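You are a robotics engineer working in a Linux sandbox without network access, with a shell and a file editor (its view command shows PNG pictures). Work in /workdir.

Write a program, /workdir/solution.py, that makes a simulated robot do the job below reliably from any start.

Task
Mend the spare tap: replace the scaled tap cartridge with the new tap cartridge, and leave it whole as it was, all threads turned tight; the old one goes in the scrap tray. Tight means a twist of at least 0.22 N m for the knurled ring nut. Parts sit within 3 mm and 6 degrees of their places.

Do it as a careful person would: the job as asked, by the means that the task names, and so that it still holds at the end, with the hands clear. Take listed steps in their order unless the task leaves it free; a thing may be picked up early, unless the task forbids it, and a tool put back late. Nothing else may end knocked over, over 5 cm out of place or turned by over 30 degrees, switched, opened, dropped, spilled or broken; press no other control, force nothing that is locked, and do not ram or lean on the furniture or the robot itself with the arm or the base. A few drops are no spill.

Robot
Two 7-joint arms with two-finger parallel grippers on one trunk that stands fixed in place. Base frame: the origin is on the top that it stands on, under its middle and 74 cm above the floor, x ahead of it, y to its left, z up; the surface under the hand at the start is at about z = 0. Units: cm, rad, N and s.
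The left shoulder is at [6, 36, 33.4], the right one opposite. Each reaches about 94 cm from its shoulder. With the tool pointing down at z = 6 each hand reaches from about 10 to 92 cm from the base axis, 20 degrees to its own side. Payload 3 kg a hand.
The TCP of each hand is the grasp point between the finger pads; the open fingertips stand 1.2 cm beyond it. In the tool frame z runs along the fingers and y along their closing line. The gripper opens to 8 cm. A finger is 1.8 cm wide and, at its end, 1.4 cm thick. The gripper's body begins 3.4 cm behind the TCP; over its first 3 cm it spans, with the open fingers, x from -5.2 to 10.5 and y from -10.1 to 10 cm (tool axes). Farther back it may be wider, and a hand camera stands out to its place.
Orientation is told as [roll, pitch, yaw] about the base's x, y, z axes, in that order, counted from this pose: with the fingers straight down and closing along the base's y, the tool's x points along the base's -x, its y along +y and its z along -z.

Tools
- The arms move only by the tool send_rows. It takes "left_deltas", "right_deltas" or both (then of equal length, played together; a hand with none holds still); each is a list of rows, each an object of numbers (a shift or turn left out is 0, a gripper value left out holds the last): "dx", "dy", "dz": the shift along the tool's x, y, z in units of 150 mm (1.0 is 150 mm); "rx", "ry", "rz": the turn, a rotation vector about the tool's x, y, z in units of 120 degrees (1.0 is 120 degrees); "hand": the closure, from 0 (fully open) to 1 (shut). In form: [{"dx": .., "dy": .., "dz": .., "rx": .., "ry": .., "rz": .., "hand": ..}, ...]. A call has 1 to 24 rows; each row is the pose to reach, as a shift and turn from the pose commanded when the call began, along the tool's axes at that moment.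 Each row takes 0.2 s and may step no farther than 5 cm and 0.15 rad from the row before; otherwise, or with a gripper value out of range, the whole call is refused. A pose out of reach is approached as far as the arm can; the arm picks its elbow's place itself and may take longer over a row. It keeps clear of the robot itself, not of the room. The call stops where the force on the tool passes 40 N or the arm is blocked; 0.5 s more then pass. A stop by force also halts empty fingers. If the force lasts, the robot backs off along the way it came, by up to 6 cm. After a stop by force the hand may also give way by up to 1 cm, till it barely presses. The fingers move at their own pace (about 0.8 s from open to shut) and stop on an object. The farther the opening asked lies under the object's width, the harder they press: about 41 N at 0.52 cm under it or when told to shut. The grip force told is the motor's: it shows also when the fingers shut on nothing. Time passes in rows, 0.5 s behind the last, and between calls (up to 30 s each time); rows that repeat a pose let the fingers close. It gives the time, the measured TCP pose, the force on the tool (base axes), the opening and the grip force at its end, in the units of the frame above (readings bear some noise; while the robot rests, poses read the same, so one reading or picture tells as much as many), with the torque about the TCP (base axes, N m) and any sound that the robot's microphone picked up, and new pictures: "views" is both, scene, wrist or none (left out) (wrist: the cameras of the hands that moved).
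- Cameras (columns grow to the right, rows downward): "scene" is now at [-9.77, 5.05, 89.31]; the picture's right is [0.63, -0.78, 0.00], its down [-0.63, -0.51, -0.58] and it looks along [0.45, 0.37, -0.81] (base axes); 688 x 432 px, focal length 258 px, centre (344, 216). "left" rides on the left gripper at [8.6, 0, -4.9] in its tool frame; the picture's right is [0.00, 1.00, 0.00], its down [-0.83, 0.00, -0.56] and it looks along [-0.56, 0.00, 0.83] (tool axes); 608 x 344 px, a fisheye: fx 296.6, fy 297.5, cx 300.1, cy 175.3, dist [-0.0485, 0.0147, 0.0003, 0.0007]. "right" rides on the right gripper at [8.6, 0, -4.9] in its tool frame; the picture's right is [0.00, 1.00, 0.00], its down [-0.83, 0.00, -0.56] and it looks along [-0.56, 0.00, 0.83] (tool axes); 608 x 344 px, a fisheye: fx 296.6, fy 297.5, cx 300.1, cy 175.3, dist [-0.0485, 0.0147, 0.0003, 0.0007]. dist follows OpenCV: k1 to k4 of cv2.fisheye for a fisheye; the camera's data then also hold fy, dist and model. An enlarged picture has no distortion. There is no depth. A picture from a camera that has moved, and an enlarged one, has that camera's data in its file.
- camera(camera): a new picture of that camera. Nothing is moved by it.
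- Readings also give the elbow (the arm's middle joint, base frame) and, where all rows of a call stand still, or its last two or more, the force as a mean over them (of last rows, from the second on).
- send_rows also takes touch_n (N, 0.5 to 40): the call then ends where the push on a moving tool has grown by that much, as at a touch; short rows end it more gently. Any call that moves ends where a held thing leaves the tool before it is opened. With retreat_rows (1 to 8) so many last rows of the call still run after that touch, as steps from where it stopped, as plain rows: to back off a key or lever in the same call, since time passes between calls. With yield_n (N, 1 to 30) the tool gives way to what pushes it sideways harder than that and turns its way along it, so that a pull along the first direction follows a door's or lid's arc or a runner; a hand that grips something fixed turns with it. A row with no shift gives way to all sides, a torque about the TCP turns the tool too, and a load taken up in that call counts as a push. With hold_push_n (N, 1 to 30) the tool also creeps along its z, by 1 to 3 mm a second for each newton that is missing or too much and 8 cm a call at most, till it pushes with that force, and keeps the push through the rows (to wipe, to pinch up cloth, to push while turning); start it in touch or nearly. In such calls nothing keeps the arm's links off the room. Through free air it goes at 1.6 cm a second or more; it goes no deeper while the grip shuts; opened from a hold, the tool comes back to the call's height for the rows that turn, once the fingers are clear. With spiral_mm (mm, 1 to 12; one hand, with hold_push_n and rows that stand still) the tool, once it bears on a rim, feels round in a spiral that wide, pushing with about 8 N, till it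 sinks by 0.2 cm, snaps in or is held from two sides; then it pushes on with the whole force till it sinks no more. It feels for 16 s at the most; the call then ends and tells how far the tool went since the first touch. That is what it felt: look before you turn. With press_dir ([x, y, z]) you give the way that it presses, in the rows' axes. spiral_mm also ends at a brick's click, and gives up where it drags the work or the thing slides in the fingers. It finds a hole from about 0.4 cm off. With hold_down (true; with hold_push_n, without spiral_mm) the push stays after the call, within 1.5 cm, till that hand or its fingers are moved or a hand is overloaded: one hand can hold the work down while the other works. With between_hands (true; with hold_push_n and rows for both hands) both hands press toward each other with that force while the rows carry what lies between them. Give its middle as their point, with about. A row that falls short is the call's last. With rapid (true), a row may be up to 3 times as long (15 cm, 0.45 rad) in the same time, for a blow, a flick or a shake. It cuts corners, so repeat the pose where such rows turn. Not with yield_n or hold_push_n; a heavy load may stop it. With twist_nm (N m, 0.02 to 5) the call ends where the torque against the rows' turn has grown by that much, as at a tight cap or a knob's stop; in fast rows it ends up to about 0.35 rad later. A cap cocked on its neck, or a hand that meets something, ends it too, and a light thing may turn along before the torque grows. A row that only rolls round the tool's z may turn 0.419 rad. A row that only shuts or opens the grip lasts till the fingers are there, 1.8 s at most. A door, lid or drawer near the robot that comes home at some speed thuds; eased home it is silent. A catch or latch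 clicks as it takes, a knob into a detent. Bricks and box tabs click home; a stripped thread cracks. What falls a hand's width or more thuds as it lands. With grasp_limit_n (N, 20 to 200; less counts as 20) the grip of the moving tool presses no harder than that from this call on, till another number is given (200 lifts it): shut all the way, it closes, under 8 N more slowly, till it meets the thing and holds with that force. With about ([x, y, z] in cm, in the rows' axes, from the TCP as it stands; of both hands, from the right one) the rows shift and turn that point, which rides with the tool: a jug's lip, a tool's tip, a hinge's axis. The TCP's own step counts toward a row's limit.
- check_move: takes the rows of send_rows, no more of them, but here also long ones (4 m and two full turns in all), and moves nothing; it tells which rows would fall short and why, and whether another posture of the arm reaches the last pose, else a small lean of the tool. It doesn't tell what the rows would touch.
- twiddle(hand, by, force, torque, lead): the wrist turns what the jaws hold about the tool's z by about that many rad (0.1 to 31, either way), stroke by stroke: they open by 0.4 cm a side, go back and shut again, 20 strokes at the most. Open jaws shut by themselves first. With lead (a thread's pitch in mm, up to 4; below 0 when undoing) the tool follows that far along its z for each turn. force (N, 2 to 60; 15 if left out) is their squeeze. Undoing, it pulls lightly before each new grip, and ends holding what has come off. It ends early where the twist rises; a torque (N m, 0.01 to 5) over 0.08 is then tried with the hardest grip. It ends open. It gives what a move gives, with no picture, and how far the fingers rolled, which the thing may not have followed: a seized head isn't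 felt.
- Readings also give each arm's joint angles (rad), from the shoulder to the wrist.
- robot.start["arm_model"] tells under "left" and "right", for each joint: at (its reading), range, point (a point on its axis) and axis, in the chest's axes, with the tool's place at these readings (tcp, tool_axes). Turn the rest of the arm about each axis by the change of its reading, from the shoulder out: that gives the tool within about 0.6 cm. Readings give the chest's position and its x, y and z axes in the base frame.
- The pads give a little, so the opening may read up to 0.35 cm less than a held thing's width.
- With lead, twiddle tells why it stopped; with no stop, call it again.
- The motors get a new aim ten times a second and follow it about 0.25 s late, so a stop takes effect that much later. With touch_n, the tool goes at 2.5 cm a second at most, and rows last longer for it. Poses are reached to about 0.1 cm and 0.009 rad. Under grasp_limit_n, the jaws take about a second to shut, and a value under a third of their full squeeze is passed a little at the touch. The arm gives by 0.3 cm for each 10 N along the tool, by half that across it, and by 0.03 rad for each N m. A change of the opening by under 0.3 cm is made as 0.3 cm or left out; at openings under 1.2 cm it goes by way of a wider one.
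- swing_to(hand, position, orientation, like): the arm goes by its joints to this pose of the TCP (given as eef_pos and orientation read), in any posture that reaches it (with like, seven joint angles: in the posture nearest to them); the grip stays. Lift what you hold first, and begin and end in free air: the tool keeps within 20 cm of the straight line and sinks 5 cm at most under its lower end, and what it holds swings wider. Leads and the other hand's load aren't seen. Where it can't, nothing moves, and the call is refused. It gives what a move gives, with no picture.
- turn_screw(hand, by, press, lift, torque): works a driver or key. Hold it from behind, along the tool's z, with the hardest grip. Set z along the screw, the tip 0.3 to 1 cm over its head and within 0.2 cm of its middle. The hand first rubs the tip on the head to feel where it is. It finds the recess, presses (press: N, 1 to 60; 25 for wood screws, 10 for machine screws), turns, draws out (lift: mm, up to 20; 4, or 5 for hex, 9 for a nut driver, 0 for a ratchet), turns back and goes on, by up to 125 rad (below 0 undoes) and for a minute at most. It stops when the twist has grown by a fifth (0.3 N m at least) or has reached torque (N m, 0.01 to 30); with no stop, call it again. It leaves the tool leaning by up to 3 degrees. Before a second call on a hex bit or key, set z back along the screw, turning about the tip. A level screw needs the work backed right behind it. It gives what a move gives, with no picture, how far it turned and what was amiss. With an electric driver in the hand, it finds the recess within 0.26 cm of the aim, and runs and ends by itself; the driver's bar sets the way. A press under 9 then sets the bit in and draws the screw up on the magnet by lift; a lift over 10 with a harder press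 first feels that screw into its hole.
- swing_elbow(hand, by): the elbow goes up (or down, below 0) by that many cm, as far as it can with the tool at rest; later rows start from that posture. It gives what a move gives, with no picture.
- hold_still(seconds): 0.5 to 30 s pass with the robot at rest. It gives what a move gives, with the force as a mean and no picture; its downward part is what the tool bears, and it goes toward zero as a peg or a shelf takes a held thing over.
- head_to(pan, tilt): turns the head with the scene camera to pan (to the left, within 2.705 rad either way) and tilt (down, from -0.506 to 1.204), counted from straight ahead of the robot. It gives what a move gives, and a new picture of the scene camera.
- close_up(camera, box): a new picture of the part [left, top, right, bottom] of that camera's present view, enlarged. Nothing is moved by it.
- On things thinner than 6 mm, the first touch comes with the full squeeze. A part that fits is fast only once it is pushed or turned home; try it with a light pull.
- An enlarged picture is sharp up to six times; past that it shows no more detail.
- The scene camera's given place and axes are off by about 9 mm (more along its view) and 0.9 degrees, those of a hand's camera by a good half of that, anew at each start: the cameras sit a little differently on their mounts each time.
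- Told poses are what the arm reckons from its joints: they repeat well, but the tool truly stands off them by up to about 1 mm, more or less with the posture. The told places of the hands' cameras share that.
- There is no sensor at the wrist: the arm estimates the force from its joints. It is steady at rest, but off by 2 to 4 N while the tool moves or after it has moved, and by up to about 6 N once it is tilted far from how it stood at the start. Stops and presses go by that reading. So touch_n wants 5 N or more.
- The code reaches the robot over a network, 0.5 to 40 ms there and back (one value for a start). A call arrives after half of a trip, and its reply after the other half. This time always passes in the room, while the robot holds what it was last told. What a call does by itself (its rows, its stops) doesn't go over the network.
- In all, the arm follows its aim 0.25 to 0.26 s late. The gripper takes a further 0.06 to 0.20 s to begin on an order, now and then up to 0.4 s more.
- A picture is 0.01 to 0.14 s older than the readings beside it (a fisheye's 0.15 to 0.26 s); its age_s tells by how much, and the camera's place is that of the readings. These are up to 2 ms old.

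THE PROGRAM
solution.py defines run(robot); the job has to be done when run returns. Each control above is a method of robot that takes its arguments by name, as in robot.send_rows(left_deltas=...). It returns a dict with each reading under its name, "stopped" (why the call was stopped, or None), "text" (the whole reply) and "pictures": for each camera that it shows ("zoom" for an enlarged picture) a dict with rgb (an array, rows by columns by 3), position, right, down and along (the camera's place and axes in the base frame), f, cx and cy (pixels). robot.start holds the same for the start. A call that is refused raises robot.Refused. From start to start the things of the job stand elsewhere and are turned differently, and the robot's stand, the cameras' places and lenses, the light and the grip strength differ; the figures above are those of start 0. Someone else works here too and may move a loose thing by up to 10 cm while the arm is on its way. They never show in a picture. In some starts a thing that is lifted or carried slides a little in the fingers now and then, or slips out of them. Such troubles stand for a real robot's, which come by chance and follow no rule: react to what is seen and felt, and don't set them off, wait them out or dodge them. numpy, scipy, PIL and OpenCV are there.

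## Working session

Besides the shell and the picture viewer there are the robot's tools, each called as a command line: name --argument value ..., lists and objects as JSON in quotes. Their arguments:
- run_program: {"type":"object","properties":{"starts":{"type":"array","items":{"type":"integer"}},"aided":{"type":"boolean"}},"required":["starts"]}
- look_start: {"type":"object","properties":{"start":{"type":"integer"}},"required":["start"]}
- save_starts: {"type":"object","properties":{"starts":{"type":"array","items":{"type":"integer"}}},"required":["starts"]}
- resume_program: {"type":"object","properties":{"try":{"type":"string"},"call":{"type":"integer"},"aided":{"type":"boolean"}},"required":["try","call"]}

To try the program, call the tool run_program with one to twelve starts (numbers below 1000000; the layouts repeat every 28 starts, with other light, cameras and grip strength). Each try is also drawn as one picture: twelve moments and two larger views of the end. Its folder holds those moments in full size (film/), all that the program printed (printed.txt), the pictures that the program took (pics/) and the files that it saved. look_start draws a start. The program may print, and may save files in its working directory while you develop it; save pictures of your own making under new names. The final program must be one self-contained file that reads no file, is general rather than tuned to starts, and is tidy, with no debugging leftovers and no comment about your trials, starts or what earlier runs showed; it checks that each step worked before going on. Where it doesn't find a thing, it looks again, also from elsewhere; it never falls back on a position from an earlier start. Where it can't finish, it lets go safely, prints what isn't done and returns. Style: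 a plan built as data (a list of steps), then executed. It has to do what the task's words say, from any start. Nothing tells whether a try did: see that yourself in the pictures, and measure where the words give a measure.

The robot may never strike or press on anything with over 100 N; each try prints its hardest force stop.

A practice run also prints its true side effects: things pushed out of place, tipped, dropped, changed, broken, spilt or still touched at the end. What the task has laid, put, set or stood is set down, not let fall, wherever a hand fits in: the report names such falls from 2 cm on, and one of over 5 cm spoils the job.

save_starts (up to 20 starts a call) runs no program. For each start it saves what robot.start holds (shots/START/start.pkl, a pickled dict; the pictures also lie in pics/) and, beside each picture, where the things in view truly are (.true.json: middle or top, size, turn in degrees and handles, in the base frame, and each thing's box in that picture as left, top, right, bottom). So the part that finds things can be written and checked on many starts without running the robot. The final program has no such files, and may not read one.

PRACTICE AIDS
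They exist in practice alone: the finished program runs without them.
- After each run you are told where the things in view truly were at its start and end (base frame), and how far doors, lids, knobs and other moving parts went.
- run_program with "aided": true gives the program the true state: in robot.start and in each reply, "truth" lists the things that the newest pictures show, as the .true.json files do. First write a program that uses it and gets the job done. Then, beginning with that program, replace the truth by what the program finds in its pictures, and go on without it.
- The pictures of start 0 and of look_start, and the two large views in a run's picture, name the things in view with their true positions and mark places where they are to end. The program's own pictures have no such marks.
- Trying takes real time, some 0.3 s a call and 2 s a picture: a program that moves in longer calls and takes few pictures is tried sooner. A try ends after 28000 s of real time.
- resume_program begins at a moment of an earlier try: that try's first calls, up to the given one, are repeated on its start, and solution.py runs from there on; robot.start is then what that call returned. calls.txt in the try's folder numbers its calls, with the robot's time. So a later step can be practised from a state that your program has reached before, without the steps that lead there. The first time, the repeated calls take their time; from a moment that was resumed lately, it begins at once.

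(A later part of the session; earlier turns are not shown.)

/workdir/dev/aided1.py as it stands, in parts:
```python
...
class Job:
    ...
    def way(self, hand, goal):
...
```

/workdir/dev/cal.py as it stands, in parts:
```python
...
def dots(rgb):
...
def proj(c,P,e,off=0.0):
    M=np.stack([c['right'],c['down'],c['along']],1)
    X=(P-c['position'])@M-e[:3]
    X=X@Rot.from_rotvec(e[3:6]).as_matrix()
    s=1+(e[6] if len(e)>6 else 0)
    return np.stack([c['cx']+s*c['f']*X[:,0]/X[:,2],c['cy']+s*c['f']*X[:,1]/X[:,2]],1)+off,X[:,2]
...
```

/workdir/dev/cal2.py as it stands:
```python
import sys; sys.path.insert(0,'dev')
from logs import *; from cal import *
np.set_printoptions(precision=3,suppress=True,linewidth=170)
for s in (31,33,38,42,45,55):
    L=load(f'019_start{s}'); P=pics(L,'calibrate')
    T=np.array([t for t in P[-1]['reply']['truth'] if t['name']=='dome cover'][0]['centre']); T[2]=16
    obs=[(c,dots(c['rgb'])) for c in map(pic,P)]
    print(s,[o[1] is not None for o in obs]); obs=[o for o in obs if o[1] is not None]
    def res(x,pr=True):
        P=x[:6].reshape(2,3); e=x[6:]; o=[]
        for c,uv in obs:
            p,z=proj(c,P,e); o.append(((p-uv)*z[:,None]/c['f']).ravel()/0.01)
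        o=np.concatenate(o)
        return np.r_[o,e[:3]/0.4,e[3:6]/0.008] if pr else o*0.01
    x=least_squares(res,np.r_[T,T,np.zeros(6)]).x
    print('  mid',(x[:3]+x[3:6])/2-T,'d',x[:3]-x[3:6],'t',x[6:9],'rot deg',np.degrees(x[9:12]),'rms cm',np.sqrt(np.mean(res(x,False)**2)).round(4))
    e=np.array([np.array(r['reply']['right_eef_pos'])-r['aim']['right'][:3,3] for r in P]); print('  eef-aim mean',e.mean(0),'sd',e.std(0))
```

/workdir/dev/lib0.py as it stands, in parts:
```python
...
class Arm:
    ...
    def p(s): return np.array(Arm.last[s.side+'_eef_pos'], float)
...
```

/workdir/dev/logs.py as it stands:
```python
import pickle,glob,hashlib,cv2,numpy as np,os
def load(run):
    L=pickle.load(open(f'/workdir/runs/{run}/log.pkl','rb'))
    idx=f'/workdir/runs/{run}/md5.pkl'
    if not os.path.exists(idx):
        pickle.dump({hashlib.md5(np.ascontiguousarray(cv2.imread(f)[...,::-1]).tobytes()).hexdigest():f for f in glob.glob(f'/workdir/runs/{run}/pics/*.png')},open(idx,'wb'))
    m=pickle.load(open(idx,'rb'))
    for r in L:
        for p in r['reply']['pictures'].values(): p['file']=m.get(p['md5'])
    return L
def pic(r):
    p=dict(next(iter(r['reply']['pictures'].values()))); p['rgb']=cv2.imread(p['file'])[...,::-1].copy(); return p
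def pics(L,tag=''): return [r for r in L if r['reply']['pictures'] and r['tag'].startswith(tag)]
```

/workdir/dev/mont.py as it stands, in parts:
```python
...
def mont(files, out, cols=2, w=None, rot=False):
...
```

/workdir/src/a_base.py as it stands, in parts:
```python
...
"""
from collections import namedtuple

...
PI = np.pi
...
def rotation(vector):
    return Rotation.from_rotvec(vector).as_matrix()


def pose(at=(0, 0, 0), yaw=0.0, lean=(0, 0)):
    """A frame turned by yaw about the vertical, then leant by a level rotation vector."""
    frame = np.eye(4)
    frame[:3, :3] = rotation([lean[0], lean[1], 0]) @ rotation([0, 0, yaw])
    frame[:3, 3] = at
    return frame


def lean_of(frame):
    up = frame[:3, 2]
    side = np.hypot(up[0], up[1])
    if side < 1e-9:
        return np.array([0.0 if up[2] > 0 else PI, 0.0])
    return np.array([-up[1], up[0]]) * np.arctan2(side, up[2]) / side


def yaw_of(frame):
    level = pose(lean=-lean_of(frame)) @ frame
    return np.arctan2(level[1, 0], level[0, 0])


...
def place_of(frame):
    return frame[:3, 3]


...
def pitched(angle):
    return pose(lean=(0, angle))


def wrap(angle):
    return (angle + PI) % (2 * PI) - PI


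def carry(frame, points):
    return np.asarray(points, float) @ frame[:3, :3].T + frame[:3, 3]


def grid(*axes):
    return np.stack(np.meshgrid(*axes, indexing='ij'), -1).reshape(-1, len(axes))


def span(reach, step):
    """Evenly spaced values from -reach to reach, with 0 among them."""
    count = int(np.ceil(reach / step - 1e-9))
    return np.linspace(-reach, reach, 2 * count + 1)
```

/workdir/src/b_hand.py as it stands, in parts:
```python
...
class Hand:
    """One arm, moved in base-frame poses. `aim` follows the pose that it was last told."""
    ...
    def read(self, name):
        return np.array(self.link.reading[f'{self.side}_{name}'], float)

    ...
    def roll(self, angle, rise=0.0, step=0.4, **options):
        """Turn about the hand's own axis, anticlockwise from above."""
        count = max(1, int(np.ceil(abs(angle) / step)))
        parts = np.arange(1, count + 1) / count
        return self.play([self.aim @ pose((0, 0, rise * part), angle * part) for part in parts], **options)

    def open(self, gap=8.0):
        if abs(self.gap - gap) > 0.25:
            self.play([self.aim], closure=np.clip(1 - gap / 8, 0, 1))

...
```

```bash
cd /workdir && sed -i "s/    e=np.array(\[np.array(r\['reply'\]\['right_eef_pos'\])-r\['aim'\]\['right'\]\[:3,3\] for r in P\])/    print('  ',[(t['name'][:6],t['centre'],t['tilt']) for t in P[-1]['reply']['truth'] if t['name'] in('dome cover','tap handle')]); e=np.array([(pic(r)['position']-(r['aim']['right']@[-8.6,0,4.9,1])[:3]) for r in P])/" dev/cal2.py && python3 dev/cal2.py
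```

```text
31 [True, True, True, True, True, True]
  mid [-0.028  0.289  0.114] d [ 0.992  0.007 -0.001] t [0.55  0.336 1.176] rot deg [ 0.252 -0.225  0.14 ] rms cm 0.0048
   [('tap ha', [35.5, 28.9, 15.0], 3), ('dome c', [35.5, 25.5, 12.3], 0)]
  eef-aim mean [-0.042 -0.024 -0.03 ] sd [0.05  0.028 0.029]
33 [True, True, True, True, True, True]
  mid [-0.001  0.176  0.08 ] d [ 0.997 -0.003 -0.   ] t [-0.173 -0.004 -0.35 ] rot deg [ 0.367 -0.62   0.298] rms cm 0.0083
   [('tap ha', [35.5, 38.9, 15.0], 3), ('dome c', [35.5, 35.5, 12.3], 0)]
  eef-aim mean [-0.008  0.001  0.024] sd [0.024 0.027 0.037]
38 [True, True, True, True, True, True]
  mid [-0.038 -0.01  -0.001] d [ 1.001  0.002 -0.004] t [ 0.248 -0.492  0.144] rot deg [-0.274  0.334 -0.354] rms cm 0.0091
   [('tap ha', [35.5, 28.9, 15.0], 3), ('dome c', [35.5, 25.5, 12.3], 0)]
  eef-aim mean [ 0.002 -0.006  0.049] sd [0.03  0.032 0.038]
42 [True, True, True, True, True, True]
  mid [ 0.058  0.054 -0.273] d [ 1.006 -0.001  0.005] t [-0.185 -0.404  1.056] rot deg [-0.301  0.02   0.227] rms cm 0.0186
   [('tap ha', [35.5, 28.9, 15.0], 3), ('dome c', [35.5, 25.5, 12.3], 0)]
  eef-aim mean [-0.027 -0.001 -0.006] sd [0.032 0.029 0.032]
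45 [True, True, True, True, True, True]
  mid [0.031 0.062 0.097] d [ 0.999 -0.002  0.001] t [-0.246  0.08   1.361] rot deg [-0.494 -0.462  0.059] rms cm 0.0142
   [('tap ha', [35.5, 38.9, 15.0], 3), ('dome c', [35.5, 35.5, 12.3], 0)]
  eef-aim mean [ 0.053 -0.027 -0.026] sd [0.021 0.025 0.015]
55 [True, True, True, True, True, True]
  mid [-0.061  0.021 -0.01 ] d [ 1.003  0.002 -0.002] t [-0.484 -0.054  0.208] rot deg [-0.225 -0.018 -0.125] rms cm 0.0074
   [('tap ha', [30.5, 28.9, 15.0], 3), ('dome c', [30.5, 25.5, 12.3], 0)]
  eef-aim mean [-0.008 -0.014  0.009] sd [0.016 0.027 0.05 ]
```

```bash
cd /workdir && sed -e "s/P=pics(L,'calibrate')/P=pics(L,'calibrate')[:5]/; s/return np.r_\[o,e/return np.r_[o,(x[[2,5]]-16)\/0.01,e/" dev/cal2.py > /tmp/c3.py && python3 /tmp/c3.py | grep -v -e "tap ha" -e eef -e True
```

```text
  mid [-0.031  0.289  0.   ] d [ 0.991  0.006 -0.001] t [0.556 0.274 1.271] rot deg [ 0.257 -0.253  0.17 ] rms cm 0.0033
  mid [-0.007  0.176 -0.   ] d [ 0.996 -0.004 -0.   ] t [-0.161 -0.049 -0.284] rot deg [ 0.368 -0.672  0.351] rms cm 0.0042
  mid [-0.033 -0.01   0.   ] d [ 1.002  0.003 -0.004] t [ 0.239 -0.493  0.141] rot deg [-0.278  0.379 -0.403] rms cm 0.0071
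  mid [0.058 0.054 0.   ] d [ 1.008 -0.001  0.003] t [-0.185 -0.251  0.828] rot deg [-0.304  0.018  0.227] rms cm 0.0201
  mid [0.032 0.062 0.   ] d [ 0.999 -0.002  0.001] t [-0.249  0.025  1.44 ] rot deg [-0.496 -0.444  0.043] rms cm 0.0154
  mid [-0.057  0.021  0.   ] d [ 1.004  0.002 -0.002] t [-0.49  -0.048  0.2  ] rot deg [-0.224  0.015 -0.16 ] rms cm 0.0059
```

```bash
cd /workdir && cat > src/c_view.py <<'E'
# ---------------------------------------------------------------- pictures

def told_frame(picture):
    frame = pose(picture['position'])
    axes = np.stack([picture['right'], picture['down'], picture['along']], 1)
    frame[:3, :3] = Rotation.from_matrix(axes).as_matrix()
    return frame


def nudge(change):
    """A frame from a shift and a rotation vector."""
    frame = pose(change[:3])
    frame[:3, :3] = rotation(change[3:])
    return frame


def blur(image, sigma):
    return cv2.GaussianBlur(image, (0, 0), sigma)


def disc(radius):
    size = 2 * int(round(radius)) + 1
    return cv2.getStructuringElement(cv2.MORPH_ELLIPSE, (size, size))


def sample(image, pixels):
    """The image's values at pixels of any array shape; zero outside it."""
    flat = np.asarray(pixels, np.float32).reshape(-1, 2)
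    padded = np.resize(flat, (len(flat) // 2048 + 1, 2048, 2))
    values = cv2.remap(image, padded, None, cv2.INTER_LINEAR).reshape(-1, *image.shape[2:])
    return values[:len(flat)].reshape(*pixels.shape[:-1], *image.shape[2:])


class View:
    """A picture with its camera, and the solids (shape, pose) known to stand in its way."""

    def __init__(self, picture, mount=np.eye(4), screens=()):
        self.rgb = np.asarray(picture['rgb'], np.uint8)
        self.told = told_frame(picture)
        self.frame = self.told @ mount
        self.screens = list(screens)
        self.f = picture['f']
        self.focal = np.array([picture['f'], picture.get('fy', picture['f'])])
        self.centre = np.array([picture['cx'], picture['cy']])
        self.bend = picture['dist'] if picture.get('model') == 'fisheye' else None
        self.fields = {}

    @property
    def eye(self):
        return place_of(self.frame)

    def project(self, points):
        local = (points - self.eye) @ self.frame[:3, :3]
        if self.bend is None:
            return local[..., :2] / np.maximum(local[..., 2:], 1e-3) * self.focal + self.centre
        off = np.hypot(local[..., :1], local[..., 1:2]) + 1e-9
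        angle = np.arctan2(off, local[..., 2:])
        angle = angle * np.polyval([*self.bend[::-1], 1], angle * angle)
        return local[..., :2] * angle / off * self.focal + self.centre

    def shows(self, pixels):
        return np.all((pixels > 3) & (pixels < np.array(self.rgb.shape[1::-1]) - 4), axis=-1)

    def scale_at(self, point):
        """Pixels for each cm at a point."""
        depth = norm(point - self.eye)
        return self.f / (depth if self.bend is not None else max((point - self.eye) @ self.frame[:3, 2], 1.0))

    @cached_property
    def shade(self):
        """Logarithmic colours, in which a shadow changes all channels alike."""
        return np.log(blur(self.rgb.astype(np.float32), 1.0) + 12)

    def edges(self, sigma=0):
        """Edge strength (0 to 1) times the doubled direction of the edge's normal, spread by sigma pixels."""
        if not self.fields:
            du, dv = (cv2.Sobel(self.shade, cv2.CV_32F, *order, scale=1 / 8) for order in ((1, 0), (0, 1)))
            field = np.dstack([(du * du - dv * dv).sum(2), 2 * (du * dv).sum(2)])
            size = norm(field, axis=2) + 1e-12
            steep = np.sqrt(size)
            crest = (steep / cv2.dilate(steep, disc(2))) ** 4
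            floor = max(3.5 * np.median(steep), 0.012)
            self.fields[0] = field * (crest / (size + floor ** 2))[..., None].astype(np.float32)
        if sigma not in self.fields:
            self.fields[sigma] = blur(self.fields[0], sigma) * np.float32(np.hypot(sigma, 0.7) / 0.7)
        return self.fields[sigma]


# ---------------------------------------------------------------- shapes, and fitting them to pictures

class Shape:
    """A solid made of a turned profile, (radius, height) from the foot round the outside, and of boxes."""

    CELL = 0.02

    def __init__(self, profile=(), boxes=(), step=0.15):
        self.profile = np.array(profile, float).reshape(-1, 2)
        self.boxes = [(frame, inv(frame), np.array(half)) for frame, half in boxes]
        self.section = np.zeros((1, 1), np.uint8)
        points, tangents, self.flanks = [], [], np.zeros((0, 4))
        if len(profile):
            self.section = np.zeros((self.profile.max(0)[::-1] / self.CELL + 4).astype(int), np.uint8)
            cv2.fillPoly(self.section, [np.rint(self.profile / self.CELL + [0, 1]).astype(np.int32)], 1)
            self.section = cv2.erode(self.section, disc(2))
            runs = np.roll(self.profile, -1, 0) - self.profile
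            slopes = np.arctan2(runs[:, 1], runs[:, 0])
            for (radius, height), run, slope, before in zip(self.profile, runs, slopes, np.roll(slopes, 1)):
                for part in np.arange(0.5, max(norm(run) / step, 1)) / max(np.ceil(norm(run) / step), 1):
                    self.flanks = np.vstack([self.flanks, [*((radius, height) + part * run), np.sin(slope), -np.cos(slope)]])
                if radius > 0 and abs(wrap(slope - before)) > 0.4:
                    ring = np.exp(2j * PI * np.linspace(0, 1, int(2 * PI * radius / step), endpoint=False))
                    points.append(np.stack([radius * ring.real, radius * ring.imag, np.full(len(ring), height)], 1))
                    tangents.append(np.stack([-ring.imag, ring.real, np.zeros(len(ring))], 1))
        for frame, _, half in self.boxes:
            for axis in range(3):
                lines = [span(half[k] - step / 2, step) if k == axis else [-half[k], half[k]] for k in range(3)]
                points.append(carry(frame, grid(*lines)))
                tangents.append(np.tile(frame[:3, axis], (len(points[-1]), 1)))
        self.creases = np.concatenate(points), np.concatenate(tangents)
        self.reach = norm(self.creases[0], axis=1).max()

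    def holds(self, points):
        cell = np.rint(np.stack([points[..., 2] / self.CELL + 1, np.hypot(points[..., 0], points[..., 1]) / self.CELL]))
        rows, columns = (np.clip(index, 0, size - 1).astype(int) for index, size in zip(cell, self.section.shape))
        inside = self.section[rows, columns] > 0
        for _, back, half in self.boxes:
            inside |= np.all(np.abs(carry(back, points)) < half - 0.02, axis=-1)
        return inside

    def hides(self, points, eye):
        toward = (eye - points) / norm(eye - points, axis=1, keepdims=True)
        nearest = -np.sum(points * toward, 1)
        close = norm(points + nearest[:, None] * toward, axis=1) < self.reach + 0.5
        steps = np.maximum(nearest[close, None] - self.reach, 0) + np.arange(0, 2 * self.reach, 0.17)
        hidden = np.zeros(len(points), bool)
        hidden[close] = self.holds(points[close, None] + steps[..., None] * toward[close, None]).any(1)
        return hidden

    def outline(self, view, frame):
        """Points and tangents, in the shape's frame, of the edges that a view would show."""
        eye = carry(inv(frame), view.eye)
        radius, height, out, up = self.flanks[np.abs(self.flanks[:, 2]) > 0.05].T
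        cosine = (radius - up * (eye[2] - height) / out) / max(np.hypot(*eye[:2]), 1e-6)
        points, tangents = [self.creases[0]], [self.creases[1]]
        for sign in (1, -1):
            side = np.exp(1j * (np.arctan2(eye[1], eye[0]) + sign * np.arccos(np.clip(cosine, -1, 1))))
            limb = np.stack([radius * side.real, radius * side.imag, height], 1)
            along = np.cross(np.stack([out * side.real, out * side.imag, up], 1), eye - limb)
            points.append(limb[np.abs(cosine) < 1])
            tangents.append((along / norm(along, axis=1, keepdims=True))[np.abs(cosine) < 1])
        points, tangents = np.concatenate(points), np.concatenate(tangents)
        ray = (eye - points) / norm(eye - points, axis=1, keepdims=True)
        seen = view.shows(view.project(carry(frame, points))) & (np.abs(np.sum(ray * tangents, 1)) < 0.93)
        for shape, at in [(self, frame)] + view.screens:
            seen[seen] = ~shape.hides(carry(inv(at) @ frame, points[seen]), carry(inv(at), view.eye))
        return points[seen], tangents[seen]


def trace(view, frames, points, tangents):
    """Pixels and unit normals of an outline, for one pose or a stack of poses."""
    turned = np.swapaxes(frames[..., :3, :3], -1, -2)
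    placed = points @ turned + frames[..., None, :3, 3]
    pixels = view.project(placed)
    along = view.project(placed + 0.02 * tangents @ turned) - pixels
    return pixels, along[..., ::-1] * [1, -1] / (norm(along, axis=-1, keepdims=True) + 1e-9)


def response(field, pixels, normals):
    """How well the picture's edges at the pixels agree with the normals."""
    value = sample(field, pixels)
    u, v = normals[..., 0], normals[..., 1]
    return np.minimum(value[..., 0] * (u * u - v * v) + value[..., 1] * 2 * u * v, 1.0)


def refine(views, shape, frame, freedom, pivot=None, reach=0.3):
    """Draw a pose onto the pictures' edges; gives it with a score from 0 to 1.

    freedom: how far it may shift along and turn about the axes of pivot (its own frame if left out).
    """
    pivot = frame if pivot is None else pivot
    freedom, change, local = np.array(freedom, float), np.zeros(6), inv(pivot) @ frame
    free = np.flatnonzero(freedom)
    for number, width in enumerate(np.geomspace(reach, 0.02, 9)):
        if number % 3 == 0:
            outlines = [shape.outline(view, frame) for view in views]
        slopes, misses, found = [np.diag(1 / freedom[free])], [-change[free] / freedom[free]], []
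        for view, outline in zip(views, outlines):
            scale = view.scale_at(place_of(frame))
            sigma = max(width * scale, 1.0)
            pixels, normals = trace(view, frame, *outline)
            offsets = span(2.5 * sigma, 0.7)
            agree = response(view.edges(), pixels[:, None] + offsets[:, None] * normals[:, None], normals[:, None])
            agree = np.maximum(agree, 0) * np.exp(-0.5 * (offsets / (1.3 * sigma)) ** 2)
            weight = agree ** 4 + 1e-12
            found.append(agree.max(1))
            trust = found[-1] / (4 * sigma)
            moved = np.stack([pivot @ nudge(change + 1e-3 * np.eye(6)[k]) @ local for k in free])
            slopes.append(trust[:, None] * np.sum((trace(view, moved, *outline)[0] - pixels) * normals, -1).T * 1e3)
            misses.append(trust * (weight @ offsets) / weight.sum(1))
        change[free] += np.linalg.lstsq(np.concatenate(slopes), np.concatenate(misses), rcond=None)[0]
        frame = pivot @ nudge(change) @ local
    found = np.concatenate(found)
    return frame, found.sum() / (len(found) + 15)


E
sed -i 's/^from collections import namedtuple/from collections import namedtuple\nfrom functools import cached_property/' src/a_base.py
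cat > dev/vis.py <<'E'
import sys,json,glob; sys.path.insert(0,'/workdir/dev')
from logs import *; from mont import mont
for f in ('a_base','c_view','b_hand','d_room'): exec(compile(open(f'/workdir/src/{f}.py').read(),f,'exec'))
np.set_printoptions(precision=3,suppress=True,linewidth=200)
def oldpic(run,n):
    f=glob.glob(f'/workdir/runs/{run}_start0/pics/{n:03d}_*.png')[0]; p=json.load(open(f[:-3]+'json')); p['rgb']=cv2.imread(f)[...,::-1].copy(); return p
def draw(view,items,crop=None,gain=1.0,up=1):
    im=np.clip(view.rgb[...,::-1]*gain,0,255).astype(np.uint8).copy()
    if up>1: im=cv2.resize(im,None,fx=up,fy=up,interpolation=cv2.INTER_CUBIC)
    allp=[]
    for (shape,frame),col in zip(items,[(0,255,0),(255,0,255),(0,255,255),(255,255,0)]*5):
        px=(view.project(carry(frame,shape.outline(view,frame)[0]))+0.5)*up-0.5; allp.append(px)
        for u,v in px: cv2.circle(im,(int(round(u*16)),int(round(v*16))),14,col,-1,cv2.LINE_AA,4)
    if crop and len(np.concatenate(allp)):
        px=np.concatenate(allp); c=(px.min(0)+px.max(0))/2; h=(px.max(0)-px.min(0)).max()/2*1.15+10
        im=cv2.getRectSubPix(im,(int(2*h),int(2*h)),tuple(map(float,c))); im=cv2.resize(im,(crop,crop),interpolation=cv2.INTER_AREA)
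    return cv2.rotate(im,cv2.ROTATE_180)
E
cat > dev/geo.py <<'E'
from vis import *
import cal
L=pickle.load(open('runs/016_start0/cal.pkl','rb')); M={}
for side in('left','right'):
    obs=[(c,cal.dots(c['rgb'])) for sd,r,c in L if sd==side]; obs=[o for o in obs if o[1] is not None]
    def res(x):
        P=np.c_[x[:4].reshape(2,2),[16,16]]
        return np.concatenate([((lambda p,z:(p-uv)*z[:,None]/c['f'])(*cal.proj(c,P,x[4:]))).ravel()/0.01 for c,uv in obs]+[x[4:7]/0.6,x[7:]/0.008])
    x=least_squares(res,np.r_[35.5,25.5,35.5,25.5,np.zeros(6)]).x; M[side]=nudge(x[4:])
def V(run,n,side): return View(oldpic(run,n),M[side])
def cap(r,z0,h,n=24): return [(r*np.cos(a),z0+h*np.sin(a)) for a in np.linspace(0,PI/2,n)]
def handle(g): return Shape([(0,0),(g[0],0)]+cap(g[0],g[1],2.6-g[1]),[(pose((g[2],0,g[3]),0,(0,g[4])),(g[5],g[6],g[7]))])
def dome(g): return Shape([(2.1,0),(g[0],0),(g[0],g[1]),(g[2],g[3]),(g[4],g[3]),(g[4],g[5]),(1.7,g[5]),(2.1,1.45)])
def nut(g): return Shape([(g[5],0),(g[0],0),(g[0],g[1]),(g[2],g[1]),(g[2],g[3]),(g[4],g[6]),(g[5],g[6])])
def cart(g): return Shape([(0,0),(g[0],0),(g[0],g[1]),(g[2],g[1]),(g[2],g[3]),(0,g[3])],[(pose((0,0,(g[3]+g[4])/2)),(g[5],g[5],(g[4]-g[3])/2)),(pose((g[6]-0.25,0,(g[8]+g[9])/2)),(0.25,g[7],(g[9]-g[8])/2))])
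G=dict(handle=[2.1,1.9,5.1,2.65,-0.13,3.6,0.75,0.25],dome=[2.35,1.55,1.85,2.2,0.95,1.9],nut=[1.7,0.8,1.88,2.15,1.75,1.15,2.3],cart=[1.72,3.8,1.05,5.9,8.4,0.43,2.07,0.2,0.3,3.8])
T=lambda z,yaw=PI/2:pose((35.5,25.5,z),yaw)
S=dict(handle=[('007',13,'left',T(13.4)),('007',26,'left',None),('008',27,'right',None),('008',36,'right',None),('010',133,'right',None)],
 dome=[('007',26,'left',T(11.2)),('007',28,'right',T(11.2)),('008',47,'right',None),('008',60,'right',None)],
 nut=[('008',51,'right',T(10.4)),('008',66,'left',T(10.4)),('010',96,'left',None),('010',98,'right',None)],
 cart=[('011',106,'right',T(6.6,PI)),('011',116,'left',None),('011',118,'right',None),('012',142,'right',None)])
if __name__=='__main__':
    print(M['right'],M['left'])
    for k in S:
        for run,n,side,_ in S[k]:
            v=V(run,n,side); print(k,run,n,side,place_of(v.told@inv(Hand.CAMERA)),yaw_of(v.told@inv(Hand.CAMERA)))
E
python3 dev/geo.py; grep -h -A3 "center\|centre" runs/0{07,08,10,11,12}_start0/printed.txt | grep "name" | cut -c6-150 | awk '!s[$0]++' | head -40
```

```text
[[ 1.    -0.    -0.001  0.053]
 [ 0.     1.    -0.003  0.567]
 [ 0.001  0.003  1.     0.426]
 [ 0.     0.     0.     1.   ]] [[ 1.     0.006 -0.002 -0.31 ]
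 [-0.006  1.    -0.002 -0.315]
 [ 0.002  0.002  1.    -0.383]
 [ 0.     0.     0.     1.   ]]
handle 007 13 left [33.648 56.28  28.047] -1.5040661264356934
handle 007 26 left [33.649 56.281 28.04 ] -1.5039913510159064
handle 008 27 right [35.504 25.396 21.978] 1.569715360975617
handle 008 36 right [34.996  8.871  9.994] 1.5724096172917736
handle 010 133 right [40.252 14.799 13.069] -0.9314211897059612
dome 007 26 left [33.649 56.281 28.04 ] -1.5039913510159064
dome 007 28 right [35.515 25.426 21.968] 1.5695677296271107
dome 008 47 right [35.54  25.374 20.054] 1.5721516884432052
dome 008 60 right [22.977 21.919 10.028] 1.5690798660648049
nut 008 51 right [35.553 25.385 20.097] 1.571967351869485
nut 008 66 left [33.668 56.279 28.044] -1.504094314453947
nut 010 96 left [33.641 56.28  28.059] -1.50365729530115
nut 010 98 right [35.552 25.358 19.853] -1.5995465637492998
cart 011 106 right [35.53  25.362 18.91 ] 1.5738162964246019
cart 011 116 left [33.641 56.28  28.058] -1.5036593333537303
cart 011 118 right [35.47  25.372 22.008] 1.570655163050642
cart 012 142 right [35.428 25.425 18.976] -3.137992685006428
{'name': 'new tap cartridge', 'centre': [24.6, 32.5, 4.2], 'size': [3.5, 3.8, 8.4], 'yaw': -102.0, 'tilt': 0, 'foot_top_z': [0.0, 8.4]}
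{'name': 'tap handle', 'centre': [35.5, 28.9, 15.0], 'size': [10.8, 4.2, 3.4], 'yaw': -90.0, 'tilt': 3, 'foot_top_z': [13.0, 17.0]}
{'name': 'dome cover', 'centre': [35.5, 25.5, 12.3], 'size': [4.7, 4.7, 2.2], 'yaw': -90.0, 'tilt': 0, 'foot_top_z': [11.2, 13.4]}
{'name': 'tap handle', 'centre': [35.5, 28.9, 22.2], 'size': [10.8, 4.2, 3.4], 'yaw': -90.0, 'tilt': 3, 'foot_top_z': [20.3, 24.2]}
{'name': 'scaled tap cartridge', 'centre': [35.3, 25.5, 10.8], 'size': [3.5, 3.8, 8.4], 'yaw': -90.0, 'tilt': 0, 'foot_top_z': [6.6, 15.0]}
{'name': 'tap handle', 'centre': [35.0, 12.3, 1.7], 'size': [10.8, 4.2, 3.4], 'yaw': -89.0, 'tilt': 0, 'foot_top_z': [0.0, 3.4]}
{'name': 'knurled ring nut', 'centre': [35.5, 25.5, 11.5], 'size': [3.7, 3.7, 2.3], 'yaw': -90.0, 'tilt': 0, 'foot_top_z': [10.4, 12.7]}
{'name': 'dome cover', 'centre': [35.5, 25.5, 19.9], 'size': [4.7, 4.7, 2.2], 'yaw': -90.0, 'tilt': 0, 'foot_top_z': [18.7, 21.0]}
{'name': 'dome cover', 'centre': [22.9, 22.1, 1.1], 'size': [4.7, 4.7, 2.2], 'yaw': -90.0, 'tilt': 0, 'foot_top_z': [0.0, 2.2]}
{'name': 'knurled ring nut', 'centre': [35.5, 25.5, 18.6], 'size': [3.7, 3.7, 2.3], 'yaw': -112.0, 'tilt': 0, 'foot_top_z': [17.4, 19.7]}
{'name': 'knurled ring nut', 'centre': [42.9, 19.0, 1.9], 'size': [3.7, 3.7, 2.3], 'yaw': 71.0, 'tilt': 85, 'foot_top_z': [-0.7, 4.6]}
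{'name': 'knurled ring nut', 'centre': [44.3, 21.7, 1.9], 'size': [3.7, 3.7, 2.3], 'yaw': -123.0, 'tilt': 90, 'foot_top_z': [-0.7, 4.5]}
{'name': 'knurled ring nut', 'centre': [20.0, -1.0, 1.2], 'size': [3.7, 3.7, 2.3], 'yaw': -21.0, 'tilt': 0, 'foot_top_z': [0.0, 2.3]}
{'name': 'scaled tap cartridge', 'centre': [35.3, 25.4, 18.7], 'size': [3.5, 3.8, 8.4], 'yaw': -90.0, 'tilt': 0, 'foot_top_z': [14.5, 23.0]}
{'name': 'scaled tap cartridge', 'centre': [22.0, 11.4, 4.6], 'size': [3.5, 3.8, 8.4], 'yaw': 180.0, 'tilt': 0, 'foot_top_z': [0.4, 8.8]}
{'name': 'new tap cartridge', 'centre': [24.5, 32.5, 18.1], 'size': [3.5, 3.8, 8.4], 'yaw': -102.0, 'tilt': 0, 'foot_top_z': [13.9, 22.3]}
{'name': 'new tap cartridge', 'centre': [35.2, 25.6, 15.9], 'size': [3.5, 3.8, 8.4], 'yaw': -90.0, 'tilt': 1, 'foot_top_z': [11.7, 20.1]}
{'name': 'new tap cartridge', 'centre': [35.3, 25.5, 10.8], 'size': [3.5, 3.8, 8.4], 'yaw': -90.0, 'tilt': 0, 'foot_top_z': [6.6, 15.0]}
{'name': 'new tap cartridge', 'centre': [35.3, 25.6, 10.8], 'size': [3.5, 3.8, 8.4], 'yaw': -90.0, 'tilt': 0, 'foot_top_z': [6.6, 15.0]}
{'name': 'knurled ring nut', 'centre': [35.5, 25.5, 14.9], 'size': [3.7, 3.7, 2.3], 'yaw': -94.0, 'tilt': 0, 'foot_top_z': [13.7, 16.0]}
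{'name': 'knurled ring nut', 'centre': [35.5, 25.5, 12.0], 'size': [3.7, 3.7, 2.3], 'yaw': -94.0, 'tilt': 0, 'foot_top_z': [10.8, 13.1]}
{'name': 'knurled ring nut', 'centre': [35.5, 25.5, 11.9], 'size': [3.7, 3.7, 2.3], 'yaw': -21.0, 'tilt': 0, 'foot_top_z': [10.7, 13.0]}
```

```bash
cd /workdir && cat > dev/geo2.py <<'E'
from geo import *
import time
P=lambda x,y,z,yaw=PI/2:pose((x,y,z),yaw)
S=dict(handle=[([('007',13,'left')],P(35.5,25.5,13.4)@pitched(.05)),([('007',26,'left'),('008',27,'right')],P(35.5,25.45,20.6)@pitched(.05)),([('008',36,'right'),('010',133,'right')],P(35,8.95,0))],
 dome=[([('007',26,'left'),('007',28,'right')],P(35.5,25.5,11.2)),([('008',47,'right'),('008',49,'left')],P(35.5,25.4,18.75)),([('008',60,'right')],P(22.9,22.1,0))],
 nut=[([('008',51,'right'),('008',66,'left')],P(35.5,25.5,10.4)),([('010',96,'left'),('010',98,'right')],P(35.5,25.45,17.4))],
 cart=[([('011',106,'right')],P(35.5,25.5,6.6,PI)),([('011',116,'left'),('011',118,'right')],P(35.5,25.4,14.5,PI)),([('012',142,'right')],P(35.4,25.5,11.7,PI))])
F=dict(handle=handle,dome=dome,nut=nut,cart=cart)
BODY=Shape([(0,2),(2.35,2),(2.35,11.2),(1.8,11.2),(1.8,6.6),(0,6.6)])
def fingers(gap): return Shape(boxes=[(pose((0,s*(gap/2+0.7),-0.15)),(0.9,0.7,1.05)) for s in (1,-1)])
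def views(k,i):
    vs=[V(*a) for a in S[k][i][0]]; fr=S[k][i][1]
    for v in vs:
        v.screens=[(BODY,T(0))]
        if fr[2,3]>{'cart':11}.get(k,17):
            r=[w for w,a in zip(vs,S[k][i][0]) if a[2]=='right'][0]
            v.screens.append((fingers(dict(handle=4.2,dome=4.7,nut=3.75,cart=.86)[k]),r.told@inv(Hand.CAMERA)))
    return vs
if __name__=='__main__':
  for k in sys.argv[1:]:
    ims=[]; sh=F[k](G[k])
    for i,(_,fr) in enumerate(S[k]):
        vs=views(k,i); t=time.time()
        f,s=refine(vs,sh,fr,(.3,.3,.3 if fr[2,3] else 0,0,.03 if k=='handle' and fr[2,3] else 0,.05),reach=0.2); print(k,i,place_of(f),np.degrees(yaw_of(f)),np.degrees(lean_of(f)),round(s,2),round(time.time()-t,2))
        ims+=[draw(v,[(sh,f)],480,1.3) for v in vs]
    mont(ims,f'pics/g_{k}.png',3)
E
python3 dev/geo2.py handle dome nut cart
```

```text
handle 0 [35.638 25.55  13.586] 89.85903794920063 [-3.069  0.   ] 0.34 0.04
handle 1 [35.523 25.399 20.727] 89.71511915329702 [-2.644 -0.001] 0.3 0.07
handle 2 [35.031  8.831  0.   ] 90.77866889798284 [0. 0.] 0.43 0.08
dome 0 [35.495 25.344 11.186] 89.99126090675678 [0. 0.] 0.24 0.08
dome 1 [35.557 25.302 18.833] 89.99938741913114 [0. 0.] 0.26 0.07
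dome 2 [22.865 21.96   0.   ] 89.99241301704338 [0. 0.] 0.32 0.04
nut 0 [35.566 25.431 10.436] 89.99507111136928 [0. 0.] 0.29 0.08
nut 1 [35.573 25.441 17.448] 89.99807919438166 [0. 0.] 0.28 0.07
cart 0 [35.441 25.412  6.654] 179.8907086333321 [0. 0.] 0.25 0.05
cart 1 [35.514 25.401 14.579] 179.33678437728838 [0. 0.] 0.23 0.1
cart 2 [35.362 25.49  11.724] 179.76954619736364 [0. 0.] 0.29 0.05
```

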